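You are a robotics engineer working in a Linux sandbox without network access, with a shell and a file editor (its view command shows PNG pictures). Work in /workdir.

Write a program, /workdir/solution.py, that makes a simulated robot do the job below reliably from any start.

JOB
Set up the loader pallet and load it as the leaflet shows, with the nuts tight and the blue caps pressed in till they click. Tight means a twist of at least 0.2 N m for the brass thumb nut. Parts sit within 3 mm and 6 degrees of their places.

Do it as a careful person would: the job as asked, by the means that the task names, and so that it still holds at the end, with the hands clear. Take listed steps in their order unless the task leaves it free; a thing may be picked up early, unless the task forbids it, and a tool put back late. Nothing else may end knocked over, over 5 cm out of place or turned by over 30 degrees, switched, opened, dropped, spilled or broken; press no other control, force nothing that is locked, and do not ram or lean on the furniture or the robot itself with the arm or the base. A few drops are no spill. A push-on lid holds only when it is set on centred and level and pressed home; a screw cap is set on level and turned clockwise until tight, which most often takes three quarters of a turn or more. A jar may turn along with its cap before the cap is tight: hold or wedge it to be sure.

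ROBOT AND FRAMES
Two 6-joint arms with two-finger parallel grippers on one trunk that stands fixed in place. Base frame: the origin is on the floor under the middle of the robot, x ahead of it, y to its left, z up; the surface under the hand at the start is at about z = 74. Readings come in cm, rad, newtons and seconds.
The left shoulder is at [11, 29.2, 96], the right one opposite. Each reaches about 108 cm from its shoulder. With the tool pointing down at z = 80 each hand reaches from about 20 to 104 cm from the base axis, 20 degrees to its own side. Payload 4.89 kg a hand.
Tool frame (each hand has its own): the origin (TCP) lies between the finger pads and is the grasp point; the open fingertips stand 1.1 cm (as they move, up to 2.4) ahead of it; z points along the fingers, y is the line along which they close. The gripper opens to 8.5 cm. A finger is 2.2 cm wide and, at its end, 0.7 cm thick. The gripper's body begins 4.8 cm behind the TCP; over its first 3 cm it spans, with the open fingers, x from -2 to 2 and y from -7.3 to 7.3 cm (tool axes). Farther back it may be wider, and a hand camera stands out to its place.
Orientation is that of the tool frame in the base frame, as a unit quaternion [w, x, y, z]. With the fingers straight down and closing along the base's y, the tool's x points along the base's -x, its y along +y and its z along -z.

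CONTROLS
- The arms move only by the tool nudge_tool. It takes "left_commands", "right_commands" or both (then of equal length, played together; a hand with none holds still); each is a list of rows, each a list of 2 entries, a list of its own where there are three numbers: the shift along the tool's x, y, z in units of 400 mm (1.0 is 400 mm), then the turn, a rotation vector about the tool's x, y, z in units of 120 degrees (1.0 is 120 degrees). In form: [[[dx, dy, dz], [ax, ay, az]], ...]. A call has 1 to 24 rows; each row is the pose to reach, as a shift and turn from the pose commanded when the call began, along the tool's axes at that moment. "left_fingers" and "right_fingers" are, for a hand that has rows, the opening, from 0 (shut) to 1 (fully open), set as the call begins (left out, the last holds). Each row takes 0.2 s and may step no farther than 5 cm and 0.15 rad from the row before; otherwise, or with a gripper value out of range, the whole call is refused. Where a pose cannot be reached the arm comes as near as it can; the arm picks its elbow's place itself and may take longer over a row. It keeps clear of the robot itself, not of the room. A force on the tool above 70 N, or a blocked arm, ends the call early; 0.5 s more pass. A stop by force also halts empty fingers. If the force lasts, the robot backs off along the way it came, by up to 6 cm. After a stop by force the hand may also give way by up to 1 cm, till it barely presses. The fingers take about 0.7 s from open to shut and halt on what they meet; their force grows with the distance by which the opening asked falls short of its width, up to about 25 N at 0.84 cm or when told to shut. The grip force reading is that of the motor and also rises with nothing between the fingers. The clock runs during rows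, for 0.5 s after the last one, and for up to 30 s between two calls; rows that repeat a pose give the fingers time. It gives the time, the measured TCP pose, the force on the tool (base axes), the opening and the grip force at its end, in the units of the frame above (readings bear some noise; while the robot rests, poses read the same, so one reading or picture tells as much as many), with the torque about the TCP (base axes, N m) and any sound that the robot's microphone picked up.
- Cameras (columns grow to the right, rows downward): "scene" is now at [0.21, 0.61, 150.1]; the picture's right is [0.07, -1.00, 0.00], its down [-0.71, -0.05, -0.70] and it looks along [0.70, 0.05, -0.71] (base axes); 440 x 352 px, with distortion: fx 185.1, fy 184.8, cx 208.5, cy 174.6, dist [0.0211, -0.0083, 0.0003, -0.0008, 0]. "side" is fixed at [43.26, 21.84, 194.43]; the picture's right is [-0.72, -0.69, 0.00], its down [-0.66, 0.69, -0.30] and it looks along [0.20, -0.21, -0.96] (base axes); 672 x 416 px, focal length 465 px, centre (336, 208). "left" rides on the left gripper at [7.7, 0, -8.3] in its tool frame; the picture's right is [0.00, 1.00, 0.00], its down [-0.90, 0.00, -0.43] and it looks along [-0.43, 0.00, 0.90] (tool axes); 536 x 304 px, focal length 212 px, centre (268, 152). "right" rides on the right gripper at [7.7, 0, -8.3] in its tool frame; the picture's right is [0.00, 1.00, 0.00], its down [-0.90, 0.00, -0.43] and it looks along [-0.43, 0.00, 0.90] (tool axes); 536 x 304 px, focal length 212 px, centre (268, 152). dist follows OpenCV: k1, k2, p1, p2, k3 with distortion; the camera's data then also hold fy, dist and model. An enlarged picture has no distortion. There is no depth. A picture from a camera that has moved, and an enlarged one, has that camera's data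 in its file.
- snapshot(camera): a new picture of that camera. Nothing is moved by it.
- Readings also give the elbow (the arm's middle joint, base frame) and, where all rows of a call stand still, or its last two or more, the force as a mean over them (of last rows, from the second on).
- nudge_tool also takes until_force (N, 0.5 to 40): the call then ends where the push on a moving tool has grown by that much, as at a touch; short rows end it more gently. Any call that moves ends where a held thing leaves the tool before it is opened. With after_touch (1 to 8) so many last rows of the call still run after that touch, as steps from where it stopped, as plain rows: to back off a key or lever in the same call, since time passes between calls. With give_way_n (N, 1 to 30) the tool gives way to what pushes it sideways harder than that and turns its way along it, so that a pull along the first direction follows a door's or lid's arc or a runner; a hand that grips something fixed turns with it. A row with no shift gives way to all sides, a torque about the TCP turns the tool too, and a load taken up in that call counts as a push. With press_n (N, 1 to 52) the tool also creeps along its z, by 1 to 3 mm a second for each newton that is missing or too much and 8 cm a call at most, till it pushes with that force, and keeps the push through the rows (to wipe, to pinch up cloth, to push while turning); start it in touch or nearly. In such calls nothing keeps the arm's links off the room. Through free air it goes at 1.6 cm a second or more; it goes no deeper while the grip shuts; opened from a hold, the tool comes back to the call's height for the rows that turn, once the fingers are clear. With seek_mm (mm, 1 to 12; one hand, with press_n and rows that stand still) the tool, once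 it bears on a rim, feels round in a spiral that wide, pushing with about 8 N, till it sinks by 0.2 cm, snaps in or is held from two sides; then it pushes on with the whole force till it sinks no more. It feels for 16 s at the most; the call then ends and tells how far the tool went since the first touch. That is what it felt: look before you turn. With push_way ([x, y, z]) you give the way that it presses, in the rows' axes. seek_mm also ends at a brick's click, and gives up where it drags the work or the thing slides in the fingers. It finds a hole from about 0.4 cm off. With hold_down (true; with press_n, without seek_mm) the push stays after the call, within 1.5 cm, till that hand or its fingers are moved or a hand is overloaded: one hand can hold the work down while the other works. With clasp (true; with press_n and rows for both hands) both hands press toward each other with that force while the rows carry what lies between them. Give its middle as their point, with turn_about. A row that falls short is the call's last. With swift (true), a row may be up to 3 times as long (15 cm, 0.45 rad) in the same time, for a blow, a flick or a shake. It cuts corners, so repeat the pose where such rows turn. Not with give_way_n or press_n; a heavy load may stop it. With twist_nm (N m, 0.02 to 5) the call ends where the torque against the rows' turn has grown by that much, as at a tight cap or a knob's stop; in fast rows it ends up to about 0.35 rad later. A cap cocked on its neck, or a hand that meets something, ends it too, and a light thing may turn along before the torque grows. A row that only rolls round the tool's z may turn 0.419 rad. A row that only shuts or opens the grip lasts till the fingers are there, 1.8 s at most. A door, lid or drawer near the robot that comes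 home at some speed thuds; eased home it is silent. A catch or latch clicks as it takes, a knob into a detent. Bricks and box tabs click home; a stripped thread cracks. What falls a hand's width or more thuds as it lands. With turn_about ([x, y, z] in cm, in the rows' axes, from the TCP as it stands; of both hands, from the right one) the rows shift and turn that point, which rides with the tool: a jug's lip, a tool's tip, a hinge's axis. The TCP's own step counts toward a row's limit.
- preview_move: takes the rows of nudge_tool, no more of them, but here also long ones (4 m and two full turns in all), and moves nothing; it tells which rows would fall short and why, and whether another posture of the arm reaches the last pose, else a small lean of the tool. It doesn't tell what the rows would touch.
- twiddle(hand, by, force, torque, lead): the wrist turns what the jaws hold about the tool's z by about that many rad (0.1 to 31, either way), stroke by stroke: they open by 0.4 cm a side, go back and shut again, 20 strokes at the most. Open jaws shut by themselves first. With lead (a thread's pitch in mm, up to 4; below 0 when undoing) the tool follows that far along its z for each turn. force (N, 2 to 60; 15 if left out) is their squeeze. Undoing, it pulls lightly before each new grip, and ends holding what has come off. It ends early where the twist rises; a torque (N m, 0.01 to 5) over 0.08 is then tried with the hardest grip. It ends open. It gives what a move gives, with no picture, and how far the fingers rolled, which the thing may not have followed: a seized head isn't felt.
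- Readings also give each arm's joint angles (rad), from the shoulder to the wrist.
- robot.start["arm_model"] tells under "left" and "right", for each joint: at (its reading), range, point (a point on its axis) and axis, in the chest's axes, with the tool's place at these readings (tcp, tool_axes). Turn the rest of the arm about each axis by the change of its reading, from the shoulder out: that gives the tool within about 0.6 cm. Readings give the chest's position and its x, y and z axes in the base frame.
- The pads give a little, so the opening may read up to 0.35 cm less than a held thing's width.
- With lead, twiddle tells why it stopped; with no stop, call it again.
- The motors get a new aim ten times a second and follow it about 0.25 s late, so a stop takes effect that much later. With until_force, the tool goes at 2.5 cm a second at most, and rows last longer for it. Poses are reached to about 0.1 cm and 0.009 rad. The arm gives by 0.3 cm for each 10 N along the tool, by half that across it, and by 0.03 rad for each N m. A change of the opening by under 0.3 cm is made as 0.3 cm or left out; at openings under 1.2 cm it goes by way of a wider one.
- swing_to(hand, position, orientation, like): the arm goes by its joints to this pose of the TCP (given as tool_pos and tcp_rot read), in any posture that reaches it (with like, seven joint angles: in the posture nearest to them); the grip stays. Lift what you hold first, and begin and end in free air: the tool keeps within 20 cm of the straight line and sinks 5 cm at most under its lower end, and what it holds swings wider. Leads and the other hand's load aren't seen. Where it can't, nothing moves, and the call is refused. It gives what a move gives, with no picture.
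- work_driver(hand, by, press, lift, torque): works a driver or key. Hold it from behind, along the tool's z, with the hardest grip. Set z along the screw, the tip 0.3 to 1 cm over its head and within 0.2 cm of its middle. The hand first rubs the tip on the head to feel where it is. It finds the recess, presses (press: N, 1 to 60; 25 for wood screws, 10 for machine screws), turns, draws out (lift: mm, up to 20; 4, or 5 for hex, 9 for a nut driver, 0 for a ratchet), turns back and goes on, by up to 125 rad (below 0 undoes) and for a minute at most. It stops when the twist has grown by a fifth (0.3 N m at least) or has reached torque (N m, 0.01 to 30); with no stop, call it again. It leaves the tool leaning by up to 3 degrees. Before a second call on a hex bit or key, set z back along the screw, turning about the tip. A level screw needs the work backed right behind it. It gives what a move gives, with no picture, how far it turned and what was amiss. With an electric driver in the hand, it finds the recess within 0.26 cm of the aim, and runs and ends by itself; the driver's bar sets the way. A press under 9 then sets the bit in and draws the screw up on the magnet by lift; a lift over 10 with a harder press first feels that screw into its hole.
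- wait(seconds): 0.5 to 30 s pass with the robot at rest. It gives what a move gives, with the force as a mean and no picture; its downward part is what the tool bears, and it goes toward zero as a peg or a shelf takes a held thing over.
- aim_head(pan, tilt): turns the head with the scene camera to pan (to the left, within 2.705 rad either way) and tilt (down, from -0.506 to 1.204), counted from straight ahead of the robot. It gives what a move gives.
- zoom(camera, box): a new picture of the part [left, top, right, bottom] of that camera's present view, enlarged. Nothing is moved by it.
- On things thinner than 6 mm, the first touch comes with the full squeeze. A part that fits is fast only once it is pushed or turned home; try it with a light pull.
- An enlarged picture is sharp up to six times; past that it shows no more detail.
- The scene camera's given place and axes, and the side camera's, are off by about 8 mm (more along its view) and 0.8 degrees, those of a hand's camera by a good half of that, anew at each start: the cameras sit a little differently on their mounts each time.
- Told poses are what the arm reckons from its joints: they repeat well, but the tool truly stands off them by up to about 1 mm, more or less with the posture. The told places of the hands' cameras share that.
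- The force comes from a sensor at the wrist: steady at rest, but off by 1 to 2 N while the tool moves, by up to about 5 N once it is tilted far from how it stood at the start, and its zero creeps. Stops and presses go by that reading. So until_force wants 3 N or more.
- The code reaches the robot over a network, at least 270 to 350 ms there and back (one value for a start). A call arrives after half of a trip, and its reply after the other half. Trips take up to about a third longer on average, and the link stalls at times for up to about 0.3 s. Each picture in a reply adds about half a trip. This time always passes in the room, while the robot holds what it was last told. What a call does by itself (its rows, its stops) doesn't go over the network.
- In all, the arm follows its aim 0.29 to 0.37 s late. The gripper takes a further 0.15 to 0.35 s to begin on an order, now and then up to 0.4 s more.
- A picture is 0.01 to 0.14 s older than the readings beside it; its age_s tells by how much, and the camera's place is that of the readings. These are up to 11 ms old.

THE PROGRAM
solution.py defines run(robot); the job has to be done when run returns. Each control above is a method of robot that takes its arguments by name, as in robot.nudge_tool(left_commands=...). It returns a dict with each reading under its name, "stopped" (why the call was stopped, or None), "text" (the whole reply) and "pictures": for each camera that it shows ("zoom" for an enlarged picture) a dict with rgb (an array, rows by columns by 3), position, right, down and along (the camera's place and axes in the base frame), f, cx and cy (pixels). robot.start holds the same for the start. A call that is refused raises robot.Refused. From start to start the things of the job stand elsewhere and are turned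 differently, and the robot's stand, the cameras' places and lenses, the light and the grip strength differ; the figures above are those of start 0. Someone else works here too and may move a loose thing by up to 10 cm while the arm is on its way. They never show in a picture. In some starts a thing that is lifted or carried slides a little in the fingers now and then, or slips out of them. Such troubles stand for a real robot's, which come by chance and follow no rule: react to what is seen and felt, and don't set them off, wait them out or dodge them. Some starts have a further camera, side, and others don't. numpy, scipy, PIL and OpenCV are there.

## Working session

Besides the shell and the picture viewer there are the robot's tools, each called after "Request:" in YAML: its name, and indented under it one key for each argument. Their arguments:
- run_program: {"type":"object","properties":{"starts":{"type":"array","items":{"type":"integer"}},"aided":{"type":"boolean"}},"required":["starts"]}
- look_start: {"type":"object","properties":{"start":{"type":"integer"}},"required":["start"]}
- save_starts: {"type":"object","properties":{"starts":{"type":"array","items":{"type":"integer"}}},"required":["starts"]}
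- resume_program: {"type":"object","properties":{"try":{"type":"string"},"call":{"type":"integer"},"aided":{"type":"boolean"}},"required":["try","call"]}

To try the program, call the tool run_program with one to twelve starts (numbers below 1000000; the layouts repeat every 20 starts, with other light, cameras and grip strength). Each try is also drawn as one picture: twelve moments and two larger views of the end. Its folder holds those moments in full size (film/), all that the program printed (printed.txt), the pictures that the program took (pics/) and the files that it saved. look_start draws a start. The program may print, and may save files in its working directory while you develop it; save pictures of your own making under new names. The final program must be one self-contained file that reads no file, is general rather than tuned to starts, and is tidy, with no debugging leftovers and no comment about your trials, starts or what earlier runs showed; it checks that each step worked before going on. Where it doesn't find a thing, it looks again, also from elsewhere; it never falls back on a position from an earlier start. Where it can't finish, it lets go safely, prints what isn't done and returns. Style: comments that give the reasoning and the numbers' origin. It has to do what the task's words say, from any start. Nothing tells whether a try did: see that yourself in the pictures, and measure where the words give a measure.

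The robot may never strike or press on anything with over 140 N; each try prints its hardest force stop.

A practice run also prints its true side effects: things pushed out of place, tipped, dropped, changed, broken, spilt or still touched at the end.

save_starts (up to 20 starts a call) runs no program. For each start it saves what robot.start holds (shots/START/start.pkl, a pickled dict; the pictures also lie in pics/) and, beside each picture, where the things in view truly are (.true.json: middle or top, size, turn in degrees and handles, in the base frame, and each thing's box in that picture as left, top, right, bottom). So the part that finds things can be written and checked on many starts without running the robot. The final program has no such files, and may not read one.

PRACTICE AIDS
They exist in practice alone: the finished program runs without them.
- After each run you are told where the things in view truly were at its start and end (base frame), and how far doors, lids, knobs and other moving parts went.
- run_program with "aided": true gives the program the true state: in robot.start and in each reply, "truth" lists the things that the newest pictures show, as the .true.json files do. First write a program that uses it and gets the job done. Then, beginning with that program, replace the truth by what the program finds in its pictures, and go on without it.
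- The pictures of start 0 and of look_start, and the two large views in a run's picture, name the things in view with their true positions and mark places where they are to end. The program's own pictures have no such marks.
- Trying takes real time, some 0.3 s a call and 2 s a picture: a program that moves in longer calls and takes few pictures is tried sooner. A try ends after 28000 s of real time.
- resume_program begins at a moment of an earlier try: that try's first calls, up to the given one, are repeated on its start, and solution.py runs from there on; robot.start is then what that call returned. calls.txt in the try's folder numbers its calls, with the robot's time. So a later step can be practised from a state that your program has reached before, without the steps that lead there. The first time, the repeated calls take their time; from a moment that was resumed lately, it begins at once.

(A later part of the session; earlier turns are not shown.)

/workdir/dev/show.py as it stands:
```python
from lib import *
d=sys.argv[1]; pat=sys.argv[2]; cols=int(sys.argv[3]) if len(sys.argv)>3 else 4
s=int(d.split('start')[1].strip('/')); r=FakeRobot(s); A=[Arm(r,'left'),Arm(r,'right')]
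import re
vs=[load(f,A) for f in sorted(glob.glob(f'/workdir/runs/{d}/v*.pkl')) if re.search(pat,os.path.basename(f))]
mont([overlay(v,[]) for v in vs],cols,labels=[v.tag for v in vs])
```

Request:
run_program:
  starts: [1,2,5,6,9,11]
  aided: true

```text
start 1: the program ran to its end; ended at 1120 s after 368 calls; force stops 0; side effects: none; picture: runs/019_start1/film.png
truly, at the start (base frame, cm): plate spacer middle [62.3, 33.5, 74.8], turned 170.0 degrees; plate spacer middle [52.0, 41.7, 74.8], turned 26.0 degrees; plate spacer middle [89.6, 28.3, 74.8], turned 95.0 degrees; plate spacer middle [93.8, 24.5, 74.8], turned 110.0 degrees; pocket plate middle [48.6, 28.1, 75.9], turned 115.0 degrees; pocket plate middle [59.9, -9.1, 76.3], turned -156.0 degrees; cast blank middle [76.2, 19.2, 77.7], turned 132.0 degrees; finished hub middle [85.0, -56.1, 77.6], turned 174.0 degrees; cast blank middle [74.1, 31.2, 77.7], turned -116.0 degrees; finished hub middle [57.9, -34.3, 77.6], turned -32.0 degrees; cast blank middle [73.6, 45.7, 77.7], turned 41.0 degrees; finished hub middle [54.8, -47.2, 77.6], turned -62.0 degrees; yellow lot marker middle [72.0, -29.6, 76.9], turned 76.0 degrees; brass thumb nut middle [81.1, 10.7, 74.8], turned -158.0 degrees; brass thumb nut middle [63.9, 42.5, 74.8], turned 162.0 degrees; brass thumb nut middle [67.0, 22.5, 74.8], turned -101.0 degrees
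truly, at the end (base frame, cm): plate spacer middle [64.6, -17.8, 75.9], turned 125.0 degrees; plate spacer middle [73.4, -17.9, 75.9], turned -4.0 degrees; plate spacer middle [64.6, 9.8, 75.9], turned 80.0 degrees; plate spacer middle [73.4, 9.8, 75.9], turned 125.0 degrees; pocket plate middle [64.6, -4.0, 77.8], turned 90.0 degrees; pocket plate middle [73.4, -4.0, 77.8], turned 90.0 degrees; cast blank middle [76.2, 19.2, 77.7], turned 132.0 degrees; finished hub middle [85.0, -56.1, 77.6], turned 174.0 degrees; cast blank middle [74.1, 31.2, 77.7], turned -116.0 degrees; finished hub middle [57.9, -34.3, 77.6], turned -32.0 degrees; cast blank middle [73.6, 45.7, 77.7], turned 41.0 degrees; finished hub middle [54.8, -47.2, 77.6], turned -62.0 degrees; yellow lot marker middle [72.0, -29.6, 76.9], turned 76.0 degrees; brass thumb nut middle [50.9, -3.4, 74.8], turned 119.0 degrees; brass thumb nut middle [73.4, 9.8, 78.0], turned 115.0 degrees; brass thumb nut middle [64.6, 9.8, 78.0], turned -23.0 degrees
393 a nut has left the fingers
1068 a nut does not come off
1101 there is no room to put down a nut
1101 there is no room to put down a nut
1101 there is no room to put down a nut
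1101 there is no room to put down a nut
1101 there is no room to put down a nut
1101 there is no room to put down a nut
1101 there is no room to put down a nut
1101 there is no room to put down a nut
1101 there is no room to put down a nut
1101 there is no room to put down a nut
1101 there is no room to put down a nut
1101 there is no room to put down a nut
1101 there is no room to put down a nut
1101 there is no room to put down a nut
1101 there is no room to put down a nut
1101 there is no room to put down a nut
1101 there is no room to put down a nut
1101 there is no room to put down a nut
1101 there is no room to put down a nut
1101 there is no room to put down a nut
1101 there is no room to put down a nut
1101 there is no room to put down a nut
1101 there is no room to put down a nut
1101 there is no room to put down a nut
1101 giving up: too much has gone wrong
1101 there is no room to put down a nut
1120 not done: a plate is not in place; a nut is not in place; a nut is not in place; a nut is not in place; a hub is not in place; a hub is not in place; a hub is not in place; a cap is not in place; a cap is not in place; a cap is not in place; a blank is not in place; a blank is not in place; a blank is not in place; a marker is not in place

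start 2: the program ran to its end; ended at 1163 s after 395 calls; force stops 0; side effects: none; picture: runs/019_start2/film.png
truly, at the start (base frame, cm): plate spacer middle [71.0, 46.9, 74.8], turned -72.0 degrees; plate spacer middle [82.4, 14.4, 74.8], turned -22.0 degrees; plate spacer middle [87.1, 14.3, 74.8], turned 136.0 degrees; plate spacer middle [91.1, 23.7, 74.8], turned 89.0 degrees; pocket plate middle [52.8, 14.6, 76.1], turned -94.0 degrees; pocket plate middle [56.4, -27.0, 76.5], turned -85.0 degrees; cast blank middle [80.0, 21.2, 77.7], turned -95.0 degrees; finished hub middle [77.5, -30.0, 77.6], turned -54.0 degrees; cast blank middle [84.2, 48.2, 77.7], turned 42.0 degrees; finished hub middle [96.9, -41.2, 77.6], turned -148.0 degrees; cast blank middle [70.8, 22.5, 77.7], turned -7.0 degrees; finished hub middle [80.3, -43.3, 77.6], turned 7.0 degrees; yellow lot marker middle [60.2, -48.9, 76.9], turned -1.0 degrees; brass thumb nut middle [51.3, -7.3, 74.8], turned -173.0 degrees; brass thumb nut middle [63.5, 39.2, 74.8], turned 153.0 degrees; brass thumb nut middle [66.2, 33.7, 74.8], turned 61.0 degrees
truly, at the end (base frame, cm): plate spacer middle [69.6, 9.8, 76.0], turned -102.0 degrees; plate spacer middle [78.4, -17.8, 75.9], turned -143.0 degrees; plate spacer middle [69.6, -17.8, 76.0], turned 106.0 degrees; plate spacer middle [78.4, 9.8, 75.9], turned 104.0 degrees; pocket plate middle [69.5, -4.0, 77.8], turned -90.0 degrees; pocket plate middle [78.4, -3.9, 77.8], turned -90.0 degrees; cast blank middle [80.0, 21.2, 77.7], turned -95.0 degrees; finished hub middle [77.5, -30.0, 77.6], turned -54.0 degrees; cast blank middle [84.2, 48.2, 77.7], turned 42.0 degrees; finished hub middle [96.9, -41.2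, 77.6], turned -148.0 degrees; cast blank middle [71.9, 28.5, 77.7], turned -9.0 degrees; finished hub middle [80.3, -43.3, 77.6], turned 7.0 degrees; yellow lot marker middle [60.2, -48.9, 76.9], turned -1.0 degrees; brass thumb nut middle [78.4, -17.8, 78.0], turned 150.0 degrees; brass thumb nut middle [78.4, 9.8, 78.0], turned 165.0 degrees; brass thumb nut middle [69.7, -11.8, 76.0], turned 38.0 degrees
389 a nut has left the fingers
1114 a nut does not come off
1146 there is no room to put down a nut
1146 there is no room to put down a nut
1146 there is no room to put down a nut
1146 there is no room to put down a nut
1146 there is no room to put down a nut
1146 there is no room to put down a nut
1146 there is no room to put down a nut
1146 there is no room to put down a nut
1146 there is no room to put down a nut
1146 there is no room to put down a nut
1146 there is no room to put down a nut
1146 there is no room to put down a nut
1146 there is no room to put down a nut
1146 there is no room to put down a nut
1146 there is no room to put down a nut
1146 there is no room to put down a nut
1146 there is no room to put down a nut
1146 there is no room to put down a nut
1146 there is no room to put down a nut
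1146 there is no room to put down a nut
1146 there is no room to put down a nut
1146 there is no room to put down a nut
1146 there is no room to put down a nut
1146 there is no room to put down a nut
1146 giving up: too much has gone wrong
1146 there is no room to put down a nut
1163 not done: a plate is not in place; a nut is not in place; a nut is not in place; a hub is not in place; a hub is not in place; a hub is not in place; a cap is not in place; a cap is not in place; a cap is not in place; a blank is not in place; a blank is not in place; a blank is not in place; a marker is not in place

start 5: the program ran to its end; ended at 1257 s after 405 calls; force stops 0; side effects: none; picture: runs/019_start5/film.png
truly, at the start (base frame, cm): plate spacer middle [77.7, 40.1, 74.8], turned -93.0 degrees; plate spacer middle [69.3, 24.9, 74.8], turned -111.0 degrees; plate spacer middle [90.6, 24.7, 74.8], turned 31.0 degrees; plate spacer middle [70.0, 34.8, 74.8], turned -122.0 degrees; pocket plate middle [60.5, 23.7, 76.5], turned -87.0 degrees; pocket plate middle [63.3, -12.8, 76.5], turned 99.0 degrees; cast blank middle [77.9, 24.2, 77.7], turned 86.0 degrees; finished hub middle [87.9, -32.1, 77.6], turned -23.0 degrees; cast blank middle [84.8, 36.3, 77.7], turned -81.0 degrees; finished hub middle [103.5, -37.8, 77.6], turned 164.0 degrees; cast blank middle [92.0, 17.0, 77.7], turned 10.0 degrees; finished hub middle [82.2, -48.1, 77.6], turned 153.0 degrees; yellow lot marker middle [82.8, -24.1, 76.9], turned 21.0 degrees; brass thumb nut middle [97.6, 37.4, 74.8], turned -72.0 degrees; brass thumb nut middle [101.6, 24.3, 74.8], turned 123.0 degrees; brass thumb nut middle [84.0, 48.4, 74.8], turned 94.0 degrees
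truly, at the end (base frame, cm): plate spacer middle [74.6, -12.8, 75.9], turned -108.0 degrees; plate spacer middle [83.4, -12.8, 75.9], turned -141.0 degrees; plate spacer middle [83.5, 14.8, 75.9], turned 47.0 degrees; plate spacer middle [74.6, 14.8, 75.9], turned -137.0 degrees; pocket plate middle [74.6, 1.1, 77.8], turned -90.0 degrees; pocket plate middle [83.4, 1.0, 77.8], turned 90.0 degrees; cast blank middle [77.9, 24.2, 77.7], turned 86.0 degrees; finished hub middle [87.9, -32.1, 77.6], turned -23.0 degrees; cast blank middle [84.8, 36.3, 77.7], turned -81.0 degrees; finished hub middle [103.5, -37.8, 77.6], turned 164.0 degrees; cast blank middle [92.0, 17.0, 77.7], turned 10.0 degrees; finished hub middle [82.2, -48.1, 77.6], turned 153.0 degrees; yellow lot marker middle [82.8, -24.1, 76.9], turned 21.0 degrees; brass thumb nut middle [74.6, 14.8, 78.0], turned -107.0 degrees; brass thumb nut middle [71.6, -27.4, 74.8], turned -18.0 degrees; brass thumb nut middle [83.4, 14.8, 78.0], turned 52.0 degrees
563 a nut has left the fingers
1176 a nut does not come off
1240 there is no room to put down a nut
1240 there is no room to put down a nut
1240 there is no room to put down a nut
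1240 there is no room to put down a nut
1240 there is no room to put down a nut
1240 there is no room to put down a nut
1240 there is no room to put down a nut
1240 there is no room to put down a nut
1240 there is no room to put down a nut
1240 there is no room to put down a nut
1240 there is no room to put down a nut
1240 there is no room to put down a nut
1240 there is no room to put down a nut
1240 there is no room to put down a nut
1240 there is no room to put down a nut
1240 there is no room to put down a nut
1240 there is no room to put down a nut
1240 there is no room to put down a nut
1240 there is no room to put down a nut
1240 there is no room to put down a nut
1240 there is no room to put down a nut
1240 there is no room to put down a nut
1240 there is no room to put down a nut
1240 there is no room to put down a nut
1240 giving up: too much has gone wrong
1240 there is no room to put down a nut
1257 not done: a plate is not in place; a nut is not in place; a nut is not in place; a nut is not in place; a hub is not in place; a hub is not in place; a hub is not in place; a cap is not in place; a cap is not in place; a cap is not in place; a blank is not in place; a blank is not in place; a blank is not in place; a marker is not in place

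start 6: the program ran to its end; ended at 2416 s after 791 calls; force stops 0; side effects: none; picture: runs/019_start6/film.png
truly, at the start (base frame, cm): plate spacer middle [73.3, 51.1, 74.8], turned -91.0 degrees; plate spacer middle [86.2, 19.1, 74.8], turned 50.0 degrees; plate spacer middle [68.1, 34.0, 74.8], turned -77.0 degrees; plate spacer middle [93.2, 24.2, 74.8], turned -18.0 degrees; pocket plate middle [58.6, 12.2, 76.5], turned -86.0 degrees; pocket plate middle [60.6, -20.9, 76.5], turned -94.0 degrees; cast blank middle [80.0, 37.1, 77.7], turned -107.0 degrees; finished hub middle [86.9, -31.0, 77.6], turned 2.0 degrees; cast blank middle [60.7, 36.2, 77.7], turned 111.0 degrees; finished hub middle [73.5, -31.3, 77.6], turned -73.0 degrees; cast blank middle [90.6, 36.3, 77.7], turned 32.0 degrees; finished hub middle [75.9, -56.6, 77.6], turned 26.0 degrees; yellow lot marker middle [66.7, -43.6, 76.9], turned -80.0 degrees; brass thumb nut middle [80.7, 19.6, 74.8], turned -97.0 degrees; brass thumb nut middle [73.7, 27.1, 74.8], turned 36.0 degrees; brass thumb nut middle [83.0, 27.2, 74.8], turned 58.0 degrees
truly, at the end (base frame, cm): plate spacer middle [74.6, 9.8, 75.9], turned -121.0 degrees; plate spacer middle [83.4, -17.7, 75.9], turned 21.0 degrees; plate spacer middle [74.6, -17.8, 75.9], turned -92.0 degrees; plate spacer middle [83.4, 9.8, 75.9], turned -3.0 degrees; pocket plate middle [74.6, -4.0, 77.8], turned -90.0 degrees; pocket plate middle [83.4, -3.9, 77.8], turned -90.0 degrees; cast blank middle [74.6, 3.9, 78.9], turned -134.0 degrees; finished hub middle [83.4, -12.0, 78.8], turned 17.0 degrees; cast blank middle [74.6, -12.0, 78.9], turned 67.0 degrees; finished hub middle [83.6, -4.0, 78.8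], turned -58.0 degrees; cast blank middle [74.6, -4.1, 78.9], turned 14.0 degrees; finished hub middle [83.4, 4.1, 78.8], turned 85.0 degrees; yellow lot marker middle [79.0, -21.9, 78.1], turned -90.0 degrees; brass thumb nut middle [83.4, -17.8, 78.0], turned 39.0 degrees; brass thumb nut middle [74.6, -17.8, 78.0], turned 106.0 degrees; brass thumb nut middle [83.4, 9.8, 78.0], turned 175.0 degrees
682 a nut has left the fingers
1079 a nut does not come off
1156 there is no room to put down a nut
2074 a hub has left the fingers
2275 a blank has left the fingers
2416 done

start 9: the program ran to its end; ended at 3313 s after 1107 calls; force stops 0; side effects: none; picture: runs/019_start9/film.png
truly, at the start (base frame, cm): plate spacer middle [38.9, -6.8, 74.8], turned 0.0 degrees; plate spacer middle [59.5, 11.8, 74.8], turned 93.0 degrees; plate spacer middle [41.9, 39.3, 74.8], turned 163.0 degrees; plate spacer middle [51.8, 31.2, 74.8], turned 55.0 degrees; pocket plate middle [44.1, 12.1, 76.4], turned -83.0 degrees; pocket plate middle [46.5, -21.0, 76.5], turned 89.0 degrees; cast blank middle [68.6, 12.8, 77.7], turned 88.0 degrees; finished hub middle [71.0, -32.2, 77.6], turned 34.0 degrees; cast blank middle [55.7, 23.2, 77.7], turned 83.0 degrees; finished hub middle [60.3, -47.2, 77.6], turned 15.0 degrees; cast blank middle [66.0, 41.1, 77.7], turned 172.0 degrees; finished hub middle [54.5, -65.4, 77.6], turned 12.0 degrees; yellow lot marker middle [38.5, -40.0, 76.9], turned -6.0 degrees; brass thumb nut middle [53.5, 14.1, 74.8], turned 140.0 degrees; brass thumb nut middle [74.3, 4.4, 74.8], turned -81.0 degrees; brass thumb nut middle [78.5, 20.7, 74.8], turned 125.0 degrees
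truly, at the end (base frame, cm): plate spacer middle [63.4, -22.8, 75.9], turned 63.0 degrees; plate spacer middle [54.6, 4.8, 75.9], turned 103.0 degrees; plate spacer middle [63.4, 4.8, 75.9], turned 28.0 degrees; pocket plate middle [54.6, -9.0, 77.8], turned -90.0 degrees; pocket plate middle [63.3, -9.0, 77.8], turned 90.0 degrees; cast blank middle [68.6, 12.8, 77.7], turned 88.0 degrees; finished hub middle [63.3, -1.1, 78.8], turned 60.0 degrees; cast blank middle [55.7, 23.2, 77.7], turned 83.0 degrees; finished hub middle [63.4, -9.1, 78.8], turned 56.0 degrees; cast blank middle [66.0, 41.1, 77.7], turned 172.0 degrees; finished hub middle [54.5, -16.8, 79.2], turned 40.0 degrees; yellow lot marker middle [38.5, -40.0, 76.9], turned -6.0 degrees; brass thumb nut middle [54.6, -22.8, 78.0], turned 96.0 degrees; brass thumb nut middle [54.6, 4.8, 78.0], turned -31.0 degrees; brass thumb nut middle [63.4, -22.8, 78.0], turned -52.0 degrees; brass thumb nut middle [63.4, 4.8, 78.0], turned -93.0 degrees
371 a nut has left the fingers
408 a nut has left the fingers
1417 a nut has left the fingers
1600 a hub has left the fingers
3306 giving up: a hub is not to be found
3312 not done: a hub is not in place; a cap is not in place; a cap is not in place; a cap is not in place; a blank is not in place; a blank is not in place; a blank is not in place; a marker is not in place

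start 11: the program ran to its end; ended at 326 s after 125 calls; force stops 0; side effects: none; picture: runs/019_start11/film.png
truly, at the start (base frame, cm): plate spacer middle [43.8, -1.1, 74.8], turned -97.0 degrees; plate spacer middle [75.4, 18.4, 74.8], turned -8.0 degrees; plate spacer middle [71.4, 20.0, 74.8], turned -34.0 degrees; plate spacer middle [63.9, 40.3, 74.8], turned -134.0 degrees; pocket plate middle [45.5, 24.9, 76.0], turned 108.0 degrees; pocket plate middle [52.8, -9.5, 76.3], turned -177.0 degrees; cast blank middle [78.9, 31.3, 77.7], turned 1.0 degrees; finished hub middle [67.5, -27.0, 77.6], turned -144.0 degrees; cast blank middle [69.7, 27.3, 77.7], turned -80.0 degrees; finished hub middle [45.7, -39.9, 77.6], turned -56.0 degrees; cast blank middle [73.0, 45.4, 77.7], turned 135.0 degrees; finished hub middle [63.4, -38.7, 77.6], turned -82.0 degrees; yellow lot marker middle [78.6, -43.3, 76.9], turned -128.0 degrees; brass thumb nut middle [76.5, 8.3, 74.8], turned 146.0 degrees; brass thumb nut middle [49.6, 5.2, 74.8], turned -59.0 degrees; brass thumb nut middle [57.7, 46.0, 74.8], turned -154.0 degrees
truly, at the end (base frame, cm): plate spacer middle [68.4, -17.8, 76.0], turned -142.0 degrees; plate spacer middle [76.3, 20.5, 75.0], turned -25.0 degrees; plate spacer middle [59.6, 8.3, 76.2], turned -36.0 degrees; plate spacer middle [68.4, 9.8, 76.0], turned -133.0 degrees; pocket plate middle [45.5, 24.9, 76.0], turned 108.0 degrees; pocket plate middle [52.8, -9.5, 76.3], turned -177.0 degrees; cast blank middle [78.9, 31.3, 77.7], turned 1.0 degrees; finished hub middle [67.5, -27.0, 77.6], turned -144.0 degrees; cast blank middle [69.7, 27.3, 77.7], turned -80.0 degrees; finished hub middle [45.7, -39.9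, 77.6], turned -56.0 degrees; cast blank middle [73.0, 45.4, 77.7], turned 135.0 degrees; finished hub middle [63.4, -38.7, 77.6], turned -82.0 degrees; yellow lot marker middle [78.6, -43.3, 76.9], turned -128.0 degrees; brass thumb nut middle [76.5, 8.3, 74.8], turned 146.0 degrees; brass thumb nut middle [49.6, 5.2, 74.8], turned -59.0 degrees; brass thumb nut middle [57.7, 46.0, 74.8], turned -154.0 degrees
209 a spacer has left the fingers
315 there is no room to put down a spacer
315 there is no room to put down a spacer
315 there is no room to put down a spacer
315 there is no room to put down a spacer
315 there is no room to put down a spacer
315 there is no room to put down a spacer
315 there is no room to put down a spacer
315 there is no room to put down a spacer
315 there is no room to put down a spacer
315 there is no room to put down a spacer
315 there is no room to put down a spacer
315 there is no room to put down a spacer
315 there is no room to put down a spacer
315 there is no room to put down a spacer
315 there is no room to put down a spacer
315 there is no room to put down a spacer
315 there is no room to put down a spacer
315 there is no room to put down a spacer
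315 there is no room to put down a spacer
315 there is no room to put down a spacer
315 there is no room to put down a spacer
315 there is no room to put down a spacer
315 there is no room to put down a spacer
315 there is no room to put down a spacer
315 there is no room to put down a spacer
315 giving up: too much has gone wrong
315 there is no room to put down a spacer
322 a spacer has left the fingers
326 not done: a spacer is not in place; a spacer is not in place; a plate is not in place; a plate is not in place; a nut is not in place; a nut is not in place; a nut is not in place; a nut is not in place; a hub is not in place; a hub is not in place; a hub is not in place; a cap is not in place; a cap is not in place; a cap is not in place; a blank is not in place; a blank is not in place; a blank is not in place; a marker is not in place
```

```bash
cd /workdir/runs; grep -v 'no room' 019_start11/moves.txt | awk '/left the fingers/{f=1} f' | head -75 | cut -c1-230
```

```text
   # PRINT a spacer has left the fingers
   # STEP spacer view 43 cpu 64
211.7 l follow<travel<face rows 6 op 8.5  -> [80.79, 16.9, 94.33] err [0.0, -0.05, -0.06] roll -0.10 lean 11 F [0.3, -0.5, -0.3] Mz 0.00 w 8.48  
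   # STRAY 043_look spacer [58.8 -8.3] 0.29 [77.3 -4.8] 0.96 [74.9 16.2] 1.12 [69.2 17. ] 0.33 [80.1 19.4] 0.11 [76.5 20.5] 0.51
   # STRAY 044_look spacer [76.6 20.5] 0.58
219.1 l follow<travel<face rows 9 op 8.5  -> [75.13, 15.35, 87.5] err [-0.05, 0.02, 0.04] roll -1.18 lean 11 F [0.0, 0.1, -0.4] Mz 0.01 w 8.48  
224.6 l follow<travel<face rows 18 op 8.5  -> [75.4, 17.04, 87.48] err [-0.0, -0.0, 0.02] roll 1.26 lean 11 F [0.2, -0.1, -0.5] Mz 0.01 w 8.48  
   # IDENT 045_examine spacer at [74.94 16.23 74.8 ] -> [74.15 15.74 74.91] tilt 76 dir -14 score -0.00 cpu 6
235.4 l follow<travel<face rows 19 op 8.5  -> [77.35, -5.74, 87.5] err [0.01, 0.02, 0.04] roll -1.19 lean 11 F [0.4, 0.2, -0.1] Mz -0.02 w 8.48  
240.6 l follow<travel<face rows 18 op 8.5  -> [78.05, -4.16, 87.48] err [0.05, 0.0, 0.02] roll 1.24 lean 11 F [0.2, -0.3, -0.4] Mz 0.00 w 8.48  
   # IDENT 047_examine spacer at [77.34 -4.82 74.8 ] -> [76.47 -5.35 74.97] tilt 82 dir -179 score -0.09 cpu 4
249.4 l follow<travel<face rows 16 op 8.5  -> [76.79, 19.66, 87.51] err [-0.08, 0.02, 0.05] roll -1.24 lean 11 F [0.2, -0.5, 0.0] Mz -0.02 w 8.48  
254.7 l follow<travel<face rows 18 op 8.5  -> [77.11, 21.36, 87.46] err [0.02, 0.0, -0.0] roll 1.21 lean 11 F [0.1, -0.5, -0.4] Mz 0.00 w 8.48  
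   # IDENT 049_examine spacer at [76.62 20.54 74.8 ] -> [76.03 19.76 75.07] tilt 90 dir 65 score 0.50 cpu 4
   # STEP spacer view 51 cpu 81
   # PICK spacer right cost 0.00 [43.65 -1.06 74.  ] tilt 0 dir 119 lean 0 width 2.0 bbbccchhhmnnnnppsss
262.9 l follow<travel<park rows 13 op None  -> [41.92, 55.88, 108.13] err [-0.08, -0.12, 0.13] roll -0.72 lean 0 F [0.3, -0.3, -0.6] Mz -0.02 w 8.48  
266.6 r follow<travel<hover rows 14 op 3.8  -> [43.91, -1.02, 85.28] err [0.26, 0.04, 0.01] roll 0.72 lean 0 F [-0.3, 0.0, -0.5] Mz 0.01 w 3.84  
273.1 r feel<pick<step rows 18 op None {'until_force': 4.0} -> [43.88, -1.14, 76.74] err [0.1, 0.02, 0.02] roll 0.73 lean 0 F [-0.3, 0.3, -0.2] Mz 0.01 w 3.84  
275.9 r grip<pick<step rows 2 op 0  -> [43.79, -1.16, 76.76] err [0.01, 0.0, 0.04] roll 0.73 lean 0 F [0.0, 0.4, -0.1] Mz 0.01 w 1.95  
277.5 r follow<rise<pick rows 3 op None  -> [43.8, -1.16, 79.73] err [0.02, 0.0, 0.01] roll 0.73 lean 0 F [0.0, 0.6, -1.3] Mz 0.00 w 1.95  
   # STEP spacer view 52 cpu 82
280.5 r follow<travel<hover rows 10 op None  -> [68.46, -17.82, 85.81] err [0.02, -0.0, 0.05] roll 0.36 lean 0 F [-0.8, 0.6, -0.7] Mz 0.00 w 1.95  
   # HOLD 052_place spacer [ 0.04 -0.01 -0.    0.   -0.   -0.  ] [0.68 0.81]
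   # SITE 052_place stud [-0.05 -0.03 -0.    0.    0.    0.  ] 
284.3 r feel<insert<place rows 9 op None {'until_force': 4.0} -> [68.4, -17.84, 81.48] err [-0.02, -0.03, 0.02] roll 0.35 lean 0 F [-0.6, 0.4, -0.5] Mz 0.01 w 1.95  
288.9 r feel<insert<place rows 18 op None {'until_force': 5.0} -> [68.45, -17.84, 77.97] err [0.03, -0.03, 0.08] roll 0.35 lean 0 F [-0.3, -0.3, 1.3] Mz 0.01 w 1.95  
   # INSERT spacer gap -0.07 True xy [ 0.03 -0.04]
290.7 r grip<let_go<place rows 2 op 3.75  -> [68.45, -17.83, 77.85] err [0.03, -0.02, -0.04] roll 0.35 lean 0 F [-0.4, 0.0, -0.3] Mz 0.01 w 3.81  
292.3 r follow<rise<place rows 3 op None  -> [68.41, -17.85, 80.89] err [-0.01, -0.04, 0.0] roll 0.35 lean 0 F [-0.3, 0.2, -0.8] Mz 0.00 w 3.81  
294.1 r follow<travel<place rows 4 op None  -> [68.47, -17.75, 86.03] err [-0.0, 0.03, -0.01] roll 0.35 lean 0 F [-0.6, 0.3, -0.9] Mz -0.01 w 3.81  
   # PLACED 053_place spacer [ 0.01 -0.05 -0.    0.   -0.    0.  ] [0.74 1.  ]
   # STEP spacer view 54 cpu 83
   # PICK spacer left cost 0.00 [71.47 19.94 74.  ] tilt 0 dir 60 lean 0 width 2.0 bbbccchhhmnnnnppss
298.3 r follow<travel<park rows 12 op None  -> [42.04, -56.04, 107.87] err [0.04, -0.04, -0.13] roll 0.73 lean 0 F [-0.3, 0.2, -0.9] Mz -0.01 w 3.81  
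302.6 l follow<travel<hover rows 12 op 3.8  -> [71.46, 20.04, 85.18] err [-0.01, 0.1, -0.09] roll -0.66 lean 0 F [0.3, -0.2, -0.1] Mz -0.01 w 3.87  
309.2 l feel<pick<step rows 17 op None {'until_force': 4.0} -> [71.4, 19.88, 76.69] err [-0.03, -0.06, -0.03] roll -0.66 lean 0 F [0.0, 0.0, 0.0] Mz 0.01 w 3.87  
311.2 l grip<pick<step rows 2 op 0  -> [71.4, 19.89, 76.7] err [-0.03, -0.05, -0.02] roll -0.66 lean 0 F [0.0, 0.0, 0.5] Mz 0.02 w 1.95  
312.9 l follow<rise<pick rows 3 op None  -> [71.39, 19.88, 79.7] err [-0.04, -0.06, -0.02] roll -0.66 lean 0 F [0.0, -0.2, -0.5] Mz -0.03 w 1.95  
   # STEP spacer view 55 cpu 84
315.3 l follow<travel<hover rows 7 op None  -> [59.63, 9.67, 85.63] err [0.0, -0.08, -0.07] roll -0.20 lean 0 F [0.4, 0.2, -0.1] Mz 0.01 w 1.66  
   # HOLD 055_place spacer [-0.05 -0.01 -0.43  0.03 -1.27 -0.  ] [-0.14 -0.03]
   # STEP spacer view 56 cpu 85
   # REST spacer <<run_path>.Stance object at 0x7f0dfbc011d0> cpu 0
   # STEP spacer view 56 cpu 85
   # REST spacer <<run_path>.Stance object at 0x7f0dfbc014d0> cpu 0
   # STEP spacer view 56 cpu 85
   # REST spacer <<run_path>.Stance object at 0x7f0dfbc01ad0> cpu 0
   # STEP spacer view 56 cpu 86
   # REST spacer <<run_path>.Stance object at 0x7f0dfbc011d0> cpu 0
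   # STEP spacer view 56 cpu 86
   # REST spacer <<run_path>.Stance object at 0x7f0dfbc014d0> cpu 0
   # STEP spacer view 56 cpu 86
   # REST spacer <<run_path>.Stance object at 0x7f0dfbc01ad0> cpu 0
   # STEP spacer view 56 cpu 86
   # REST spacer <<run_path>.Stance object at 0x7f0dfbc011d0> cpu 0
   # STEP spacer view 56 cpu 86
   # REST spacer <<run_path>.Stance object at 0x7f0dfbc014d0> cpu 0
   # STEP spacer view 56 cpu 87
   # REST spacer <<run_path>.Stance object at 0x7f0dfbc01ad0> cpu 0
   # STEP spacer view 56 cpu 87
   # REST spacer <<run_path>.Stance object at 0x7f0dfbc011d0> cpu 0
   # STEP spacer view 56 cpu 87
   # REST spacer <<run_path>.Stance object at 0x7f0dfbc014d0> cpu 0
   # STEP spacer view 56 cpu 87
   # REST spacer <<run_path>.Stance object at 0x7f0dfbc01ad0> cpu 0
   # STEP spacer view 56 cpu 87
   # REST spacer <<run_path>.Stance object at 0x7f0dfbc011d0> cpu 0
   # STEP spacer view 56 cpu 88
   # REST spacer <<run_path>.Stance object at 0x7f0dfbc014d0> cpu 0
   # STEP spacer view 56 cpu 88
   # REST spacer <<run_path>.Stance object at 0x7f0dfbc01ad0> cpu 0
   # STEP spacer view 56 cpu 88
   # REST spacer <<run_path>.Stance object at 0x7f0dfbc011d0> cpu 0
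   # STEP spacer view 56 cpu 88
```

```bash
cd /workdir/runs; grep -v 'no room' 019_start1/moves.txt | awk '/REOPEN/{f=1} f' | head -32 | cut -c1-560;  grep 'twiddle' 019_start1/calls.txt; grep -B1 -A1 'twiddle' 019_start6/calls.txt | tr '\n' ';'; grep UNSCREW 019_start*/moves.txt | cut -c1-600
```

```text
   # REOPEN ['plate', 'nut', 'nut', 'nut', 'hub', 'hub', 'hub', 'cap', 'cap', 'cap', 'blank', 'blank', 'blank', 'marker']
   # STEP plate view 74 cpu 115
   # PICK nut right cost 0.00 [ 64.62 -17.85  77.14] tilt 0 dir -100 lean 0 width 2.7 bbbccchhhmnnnp
862.0 r follow<travel<hover rows 5 op 4.5  -> [64.56, -17.9, 87.91] err [-0.06, -0.05, -0.06] roll 1.39 lean 0 F [0.3, -0.2, -0.2] Mz 0.00 w 4.52  
868.2 r feel<pick<step rows 16 op None {'until_force': 4.0} -> [64.63, -17.86, 79.98] err [0.01, -0.01, 0.01] roll 1.39 lean 0 F [0.2, -0.1, 0.2] Mz 0.00 w 4.52  
870.0 r grip<pick<step rows 2 op 0  -> [64.6, -17.86, 79.98] err [-0.02, -0.01, 0.01] roll 1.39 lean 0 F [-2.9, -0.5, 1.4] Mz -0.02 w 2.73  
   # PRINT a nut does not come off
   # STEP plate view 75 cpu 117
   # PICK nut right cost 0.00 [ 64.62 -17.85  77.14] tilt 0 dir -100 lean 0 width 2.7 bbbccchhhmnnnp
1070.3 r follow<travel<hover rows 4 op 4.5  -> [64.57, -17.85, 88.0] err [-0.05, -0.0, 0.03] roll 2.70 lean 0 F [0.3, -0.1, -0.3] Mz -0.02 w 4.47  
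1076.6 r feel<pick<step rows 17 op None {'until_force': 4.0} -> [64.67, -17.84, 79.96] err [0.05, 0.01, -0.01] roll 2.70 lean 0 F [-0.1, 0.1, -0.1] Mz 0.01 w 4.47  
1078.4 r grip<pick<step rows 2 op 0  -> [64.67, -17.84, 79.98] err [0.05, 0.01, 0.01] roll 2.70 lean 0 F [-0.2, 0.0, 0.2] Mz 0.01 w 2.67  
   # UNSCREW [ 64.61 -17.85  80.44] 2.67 ] | right_moment: [0.06, 0.0, -0.02] | right_width: 2.67 | right_grasp_force: 35.0 | right_joint angles: [0.176, 0.585, 0.0, 1.738, 2.316, 1.566, -2.7] | right_elbow: [28.9, -37.21, 131.52] | chest position: [-0.02, 0.01, 95.98] | chest axes: [[1.0, 0.0, 0.0], [0.0, 1.0, 0.0], [0.0, 0.0, 1.0]] | head pan, tilt: [-0.002, 0.759] | fingers rolled: -3.142 | strokes: 2 | stopped: it has come off its thread and is still held
1098.3 r follow<rise<pick rows 3 op None  -> [64.61, -17.82, 83.44] err [0.0, 0.03, 0.0] roll 2.70 lean 0 F [0.1, 0.0, -0.9] Mz -0.02 w 2.67  
   # STEP plate view 76 cpu 119
   # REST nut ('[50.82 -3.45 74.  ] tilt 0 dir 0', 'lean 0 cost 0.00') cpu 0
1100.8 r follow<travel<hover rows 7 op None  -> [50.82, -3.46, 85.94] err [-0.03, -0.01, 0.1] roll 2.66 lean 0 F [-0.1, -0.5, -1.5] Mz -0.01 w 2.67  
   # HOLD 076_set_aside nut [ 0.02  0.01 -0.63 -0.12 -3.03  0.01] [0.01 0.79]
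   # STEP plate view 77 cpu 120
   # REST nut <<run_path>.Stance object at 0x7fe5cbbfd750> cpu 0
   # STEP plate view 77 cpu 121
   # REST nut <<run_path>.Stance object at 0x7fe5cbbfda50> cpu 0
   # STEP plate view 77 cpu 121
   # REST nut <<run_path>.Stance object at 0x7fe5cbbfd7d0> cpu 0
   # STEP plate view 77 cpu 121
   # REST nut <<run_path>.Stance object at 0x7fe5cbbfd2d0> cpu 0
   # STEP plate view 77 cpu 121
   # REST nut <<run_path>.Stance object at 0x7fe5cbbfdc50> cpu 0
   # STEP plate view 77 cpu 121
   # REST nut <<run_path>.Stance object at 0x7fe5cbbfd750> cpu 0
   # STEP plate view 77 cpu 121
   # REST nut <<run_path>.Stance object at 0x7fe5cbbfda50> cpu 0
353 935.7 s twiddle
354 1001.0 s twiddle
355 1068.0 s twiddle
360 1096.7 s twiddle
354 879.3 s nudge_tool;355 945.1 s twiddle;356 1011.2 s twiddle;357 1079.4 s twiddle;358 1081.8 s nudge_tool;--;361 1089.9 s nudge_tool;362 1152.1 s twiddle;363 1153.7 s nudge_tool;--;383 1207.9 s nudge_tool;384 1277.5 s twiddle;385 1344.8 s twiddle;386 1407.7 s twiddle;387 1409.2 s nudge_tool;019_start1/moves.txt:   # UNSCREW [ 64.61 -17.85  80.44] 2.67 ] | right_moment: [0.06, 0.0, -0.02] | right_width: 2.67 | right_grasp_force: 35.0 | right_joint angles: [0.176, 0.585, 0.0, 1.738, 2.316, 1.566, -2.7] | right_elbow: [28.9, -37.21, 131.52] | chest position: [-0.02, 0.01, 95.98] | chest axes: [[1.0, 0.0, 0.0], [0.0, 1.0, 0.0], [0.0, 0.0, 1.0]] | head pan, tilt: [-0.002, 0.759] | fingers rolled: -3.142 | strokes: 2 | stopped: it has come off its thread and is still held
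019_start2/moves.txt:   # UNSCREW [69.62  9.88 80.36] 2.68 right_moment: [0.06, -0.07, -0.01] | right_width: 8.53 | right_grasp_force: 0.1 | right_joint angles: [-0.724, -0.305, 0.0, 1.984, 1.682, 1.573, -0.724] | right_elbow: [-3.09, -32.99, 136.51] | chest position: [0.02, 0.03, 95.99] | chest axes: [[1.0, 0.0, 0.0], [0.0, 1.0, 0.0], [0.0, 0.0, 1.0]] | head pan, tilt: [0.0, 0.759] | fingers rolled: -3.142 | strokes: 2 | stopped: it has come off its thread and is still held
019_start5/moves.txt:   # UNSCREW [ 74.52 -12.78  80.61] 2.65 .7] | right_moment: [0.04, -0.04, -0.02] | right_width: 2.65 | right_grasp_force: 38.5 | right_joint angles: [0.222, 0.794, 0.0, 1.34, 2.126, 1.569, -2.658] | right_elbow: [35.4, -34.71, 125.78] | chest position: [-0.01, 0.0, 96.0] | chest axes: [[1.0, 0.0, 0.0], [0.0, 1.0, 0.0], [0.0, 0.0, 1.0]] | head pan, tilt: [0.0, 0.759] | fingers rolled: -9.425 | strokes: 4 | stopped: it has come off its thread and is still held
019_start6/moves.txt:   # UNSCREW [74.61  9.77 80.67] 2.69 5] | right_moment: [-0.1, -0.11, -0.01] | right_width: 3.13 | right_grasp_force: 0.1 | right_joint angles: [-0.726, -0.302, 0.0, 1.984, 1.684, 1.569, -0.726] | right_elbow: [-3.0, -33.11, 136.6] | chest position: [0.01, 0.0, 95.99] | chest axes: [[1.0, 0.0, 0.0], [0.0, 1.0, 0.0], [0.0, 0.0, 1.0]] | head pan, tilt: [0.0, 0.759] | fingers rolled: -9.425 | strokes: 6 | stopped: it has come off its thread and is still held
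019_start6/moves.txt:   # UNSCREW [ 74.52 -17.78  81.33] 2.69 .7] | right_moment: [-0.1, 0.07, 0.0] | right_width: 2.69 | right_grasp_force: 43.1 | right_joint angles: [0.154, 0.744, 0.0, 1.415, 2.161, 1.571, -2.709] | right_elbow: [34.31, -36.89, 127.28] | chest position: [0.01, 0.0, 95.99] | chest axes: [[1.0, 0.0, 0.0], [0.0, 1.0, 0.0], [0.0, 0.0, 1.0]] | head pan, tilt: [0.0, 0.759] | fingers rolled: -12.741 | strokes: 5 | stopped: it has come off its thread and is still held
019_start9/moves.txt:   # UNSCREW [63.36  4.74 81.57] 2.7  | right_moment: [0.0, -0.01, 0.0] | right_width: 8.51 | right_grasp_force: 0.0 | right_joint angles: [-0.724, -0.305, 0.0, 1.99, 1.686, 1.573, -0.726] | right_elbow: [-3.08, -33.0, 136.51] | chest position: [0.01, 0.01, 96.01] | chest axes: [[1.0, 0.0, 0.0], [0.0, 1.0, 0.0], [0.0, 0.0, 1.0]] | head pan, tilt: [-0.002, 0.761] | fingers rolled: -12.566 | strokes: 5 | stopped: it has come off its thread and is still held
```

```bash
cd /workdir/runs; awk '/DROP hub/{f=1} f' 019_start9/moves.txt | grep '#' | grep -v STRAY | head -40 | cut -c1-170; grep DROP 019_start*/moves.txt | cut -c1-120;  awk '/DROP hub/{f=1} f' 019_start6/moves.txt | grep '#' | grep -v 'STRAY\|SITE\|PLACED\|INSERT\|HOLD\|STEP' | head -40 | cut -c1-170
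```

```text
   # DROP hub [ 61.51 -19.91  82.87] tilt 0 dir 3 at 10.9 2.5
   # PRINT a hub has left the fingers
   # STEP hub view 102 cpu 163
   # IDENT 104_examine hub at [ 54.78 -17.09  77.84] -> [ 54.52 -17.27  76.53] tilt 146 dir -1 score 0.16 cpu 4
   # IDENT 108_examine hub at [84.93  8.45 76.64] -> [85.43  4.44 79.56] tilt 107 dir 92 score -0.05 cpu 4
   # IDENT 114_examine hub at [30.37 -1.75 76.64] -> [27.28 -0.93 77.86] tilt 147 dir 25 score 0.10 cpu 4
   # STEP hub view 118 cpu 189
   # PICK hub right cost 0.00 [ 60.29 -47.22  74.  ] tilt 0 dir -42 lean 0 width 3.2 bbbccchhm
   # STEP hub view 119 cpu 190
   # HOLD 119_place hub [-0.07 -0.06  0.14 -0.46 -0.73 -0.  ] [0.6  0.84]
   # SITE 119_place plate [ 0.02  0.1  -0.    0.    0.   -0.02] 
   # INSERT hub gap -0.12 True xy [ 0.02 -0.04]
   # PLACED 120_place hub [ 0.05 -0.04 -0.    0.    0.    0.63] [0.7 1. ]
   # STEP hub view 121 cpu 191
   # PICK hub right cost 0.00 [ 70.95 -32.15  74.  ] tilt 0 dir -115 lean 0 width 3.2 bbbccchm
   # STEP hub view 122 cpu 192
   # HOLD 122_place hub [-0.01 -0.04  0.16 -0.09 -0.65  0.  ] [0.51 0.85]
   # SITE 122_place plate [-0.02  0.07 -0.   -0.    0.    0.07] 
   # INSERT hub gap -0.14 True xy [ 0.01 -0.05]
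   # PLACED 123_place hub [-0.01 -0.15 -0.    0.    0.   -2.57] [0.72 1.  ]
   # STEP hub view 124 cpu 193
   # IDENT 124_examine hub at [63.95  2.94 80.18] -> [67.88  2.4  70.21] tilt 38 dir 152 score 0.22 cpu 11
   # IDENT 126_examine hub at [53.95  2.96 80.18] -> [59.06  4.45 71.61] tilt 37 dir 177 score 0.35 cpu 11
   # IDENT 128_examine hub at [63.94 -9.06 80.18] -> [ 70.31 -10.8   85.69] tilt 108 dir -176 score -0.09 cpu 11
   # IDENT 130_examine hub at [53.94 -9.04 80.18] -> [55.31 -3.73 60.46] tilt 18 dir -115 score 0.26 cpu 11
   # IDENT 132_examine hub at [ 63.92 -21.06  80.18] -> [ 59.   -25.67  68.84] tilt 7 dir -89 score 0.44 cpu 10
   # IDENT 134_examine hub at [ 53.92 -21.04  80.18] -> [ 53.9  -20.3   80.93] tilt 165 dir -101 score 0.26 cpu 10
   # STEP hub view 156 cpu 279
   # IDENT 160_examine hub at [47.03 27.25 76.64] -> [46.78 26.47 72.25] tilt 58 dir -18 score -0.05 cpu 5
   # IDENT 162_examine hub at [31.22  6.68 76.64] -> [30.24  4.52 84.36] tilt 141 dir 69 score 0.02 cpu 4
   # IDENT 166_examine hub at [30.75 49.52 76.64] -> [26.88 49.34 76.84] tilt 68 dir -0 score 0.10 cpu 4
   # IDENT 168_examine hub at [29.98 44.6  76.64] -> [34.84 46.92 76.56] tilt 112 dir -180 score 0.02 cpu 5
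   # IDENT 174_examine hub at [49.04 54.76 76.64] -> [50.68 59.28 76.97] tilt 77 dir -92 score 0.02 cpu 4
   # IDENT 178_examine hub at [90.36  6.23 76.64] -> [89.36 10.55 78.28] tilt 79 dir -92 score -0.03 cpu 4
   # IDENT 184_examine hub at [ 91.98 -52.73  76.64] -> [ 90.79 -54.54  74.25] tilt 94 dir 21 score -0.13 cpu 4
   # IDENT 186_examine hub at [ 55.96 -18.4   77.84] -> [ 52.4  -22.8   78.74] tilt 104 dir 35 score 0.16 cpu 5
   # IDENT 194_examine hub at [ 54.68 -11.41  77.84] -> [54.22 -8.91 77.55] tilt 166 dir -5 score 0.23 cpu 5
   # STEP hub view 196 cpu 342
   # IDENT 196_examine hub at [63.95  2.94 80.18] -> [60.38  0.41 76.8 ] tilt 81 dir 33 score 0.04 cpu 11
   # IDENT 198_examine hub at [53.95  2.96 80.18] -> [59.06  4.58 71.56] tilt 37 dir 178 score 0.34 cpu 12
019_start1/moves.txt:   # DROP nut [65.54  2.94 82.93] tilt 0 dir 71 at -7.1 -3.5
019_start2/moves.txt:   # DROP nut [ 70.23 -11.19  82.97] tilt 0 dir 64 at 7.3 -3.8
019_start5/moves.txt:   # DROP nut [74.55  0.97 82.96] tilt 0 dir 112 at 0.1 -4.4
019_start6/moves.txt:   # DROP nut [74.99 -4.34 83.  ] tilt 0 dir 45 at 0.3 -4.0
019_start6/moves.txt:   # DROP hub [ 74.   -12.42  83.97] tilt 0 dir -11 at 8.5 -5.0
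019_start6/moves.txt:   # DROP blank [ 74.11 -10.98  85.8 ] tilt 0 dir -30 at 7.0 -5.0
019_start9/moves.txt:   # DROP nut [62.42 -8.34 83.02] tilt 0 dir 165 at -0.7 3.5
019_start9/moves.txt:   # DROP hub [ 61.51 -19.91  82.87] tilt 0 dir 3 at 10.9 2.5
   # DROP hub [ 74.   -12.42  83.97] tilt 0 dir -11 at 8.5 -5.0
   # PRINT a hub has left the fingers
   # IDENT 110_examine hub at [ 74.6  -12.29  78.8 ] -> [ 74.62 -12.26  75.15] tilt 0 dir -142 score 0.76 cpu 6
   # PICK hub right cost 0.00 [ 74.61 -12.27  75.2 ] tilt 0 dir -142 lean 0 width 3.2 bbbccchm
   # PICK cap right cost 0.00 [ 90.27 -42.15  74.  ] tilt 0 dir -159 lean 0 width 1.4 bbbcccm
   # PICK cap right cost 0.00 [ 81.42 -44.66  74.  ] tilt 0 dir -114 lean 0 width 1.4 bbbccm
   # PICK cap right cost 0.00 [ 72.12 -40.2   74.  ] tilt 0 dir -7 lean 0 width 1.4 bbbcm
   # PICK blank left cost 0.00 [80.11 37.04 74.  ] tilt 0 dir -57 lean 0 width 3.3 bbbm
   # PICK blank left cost 0.00 [90.59 36.27 74.  ] tilt 0 dir 124 lean 0 width 3.3 bbm
   # DROP blank [ 74.11 -10.98  85.8 ] tilt 0 dir -30 at 7.0 -5.0
   # PRINT a blank has left the fingers
   # IDENT 127_examine blank at [ 74.58 -11.99  77.88] -> [ 74.19 -11.72  76.18] tilt 25 dir -45 score 0.65 cpu 4
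   # PICK blank right cost 0.03 [ 74.19 -11.72  76.15] tilt 25 dir -45 lean 25 width 3.3 bbm
   # PICK blank left cost 0.00 [60.77 36.19 74.  ] tilt 0 dir 73 lean 0 width 3.3 bm
   # PICK marker right cost 0.04 [ 66.7  -43.57  74.  ] tilt 0 dir -118 lean 0 width 0.4 m
   # PRINT done
```

```bash
cd /workdir/dev; python3 show.py 019_start9 'v(102|103|104|105|134|135)' 2
```

```text
(no output)
```

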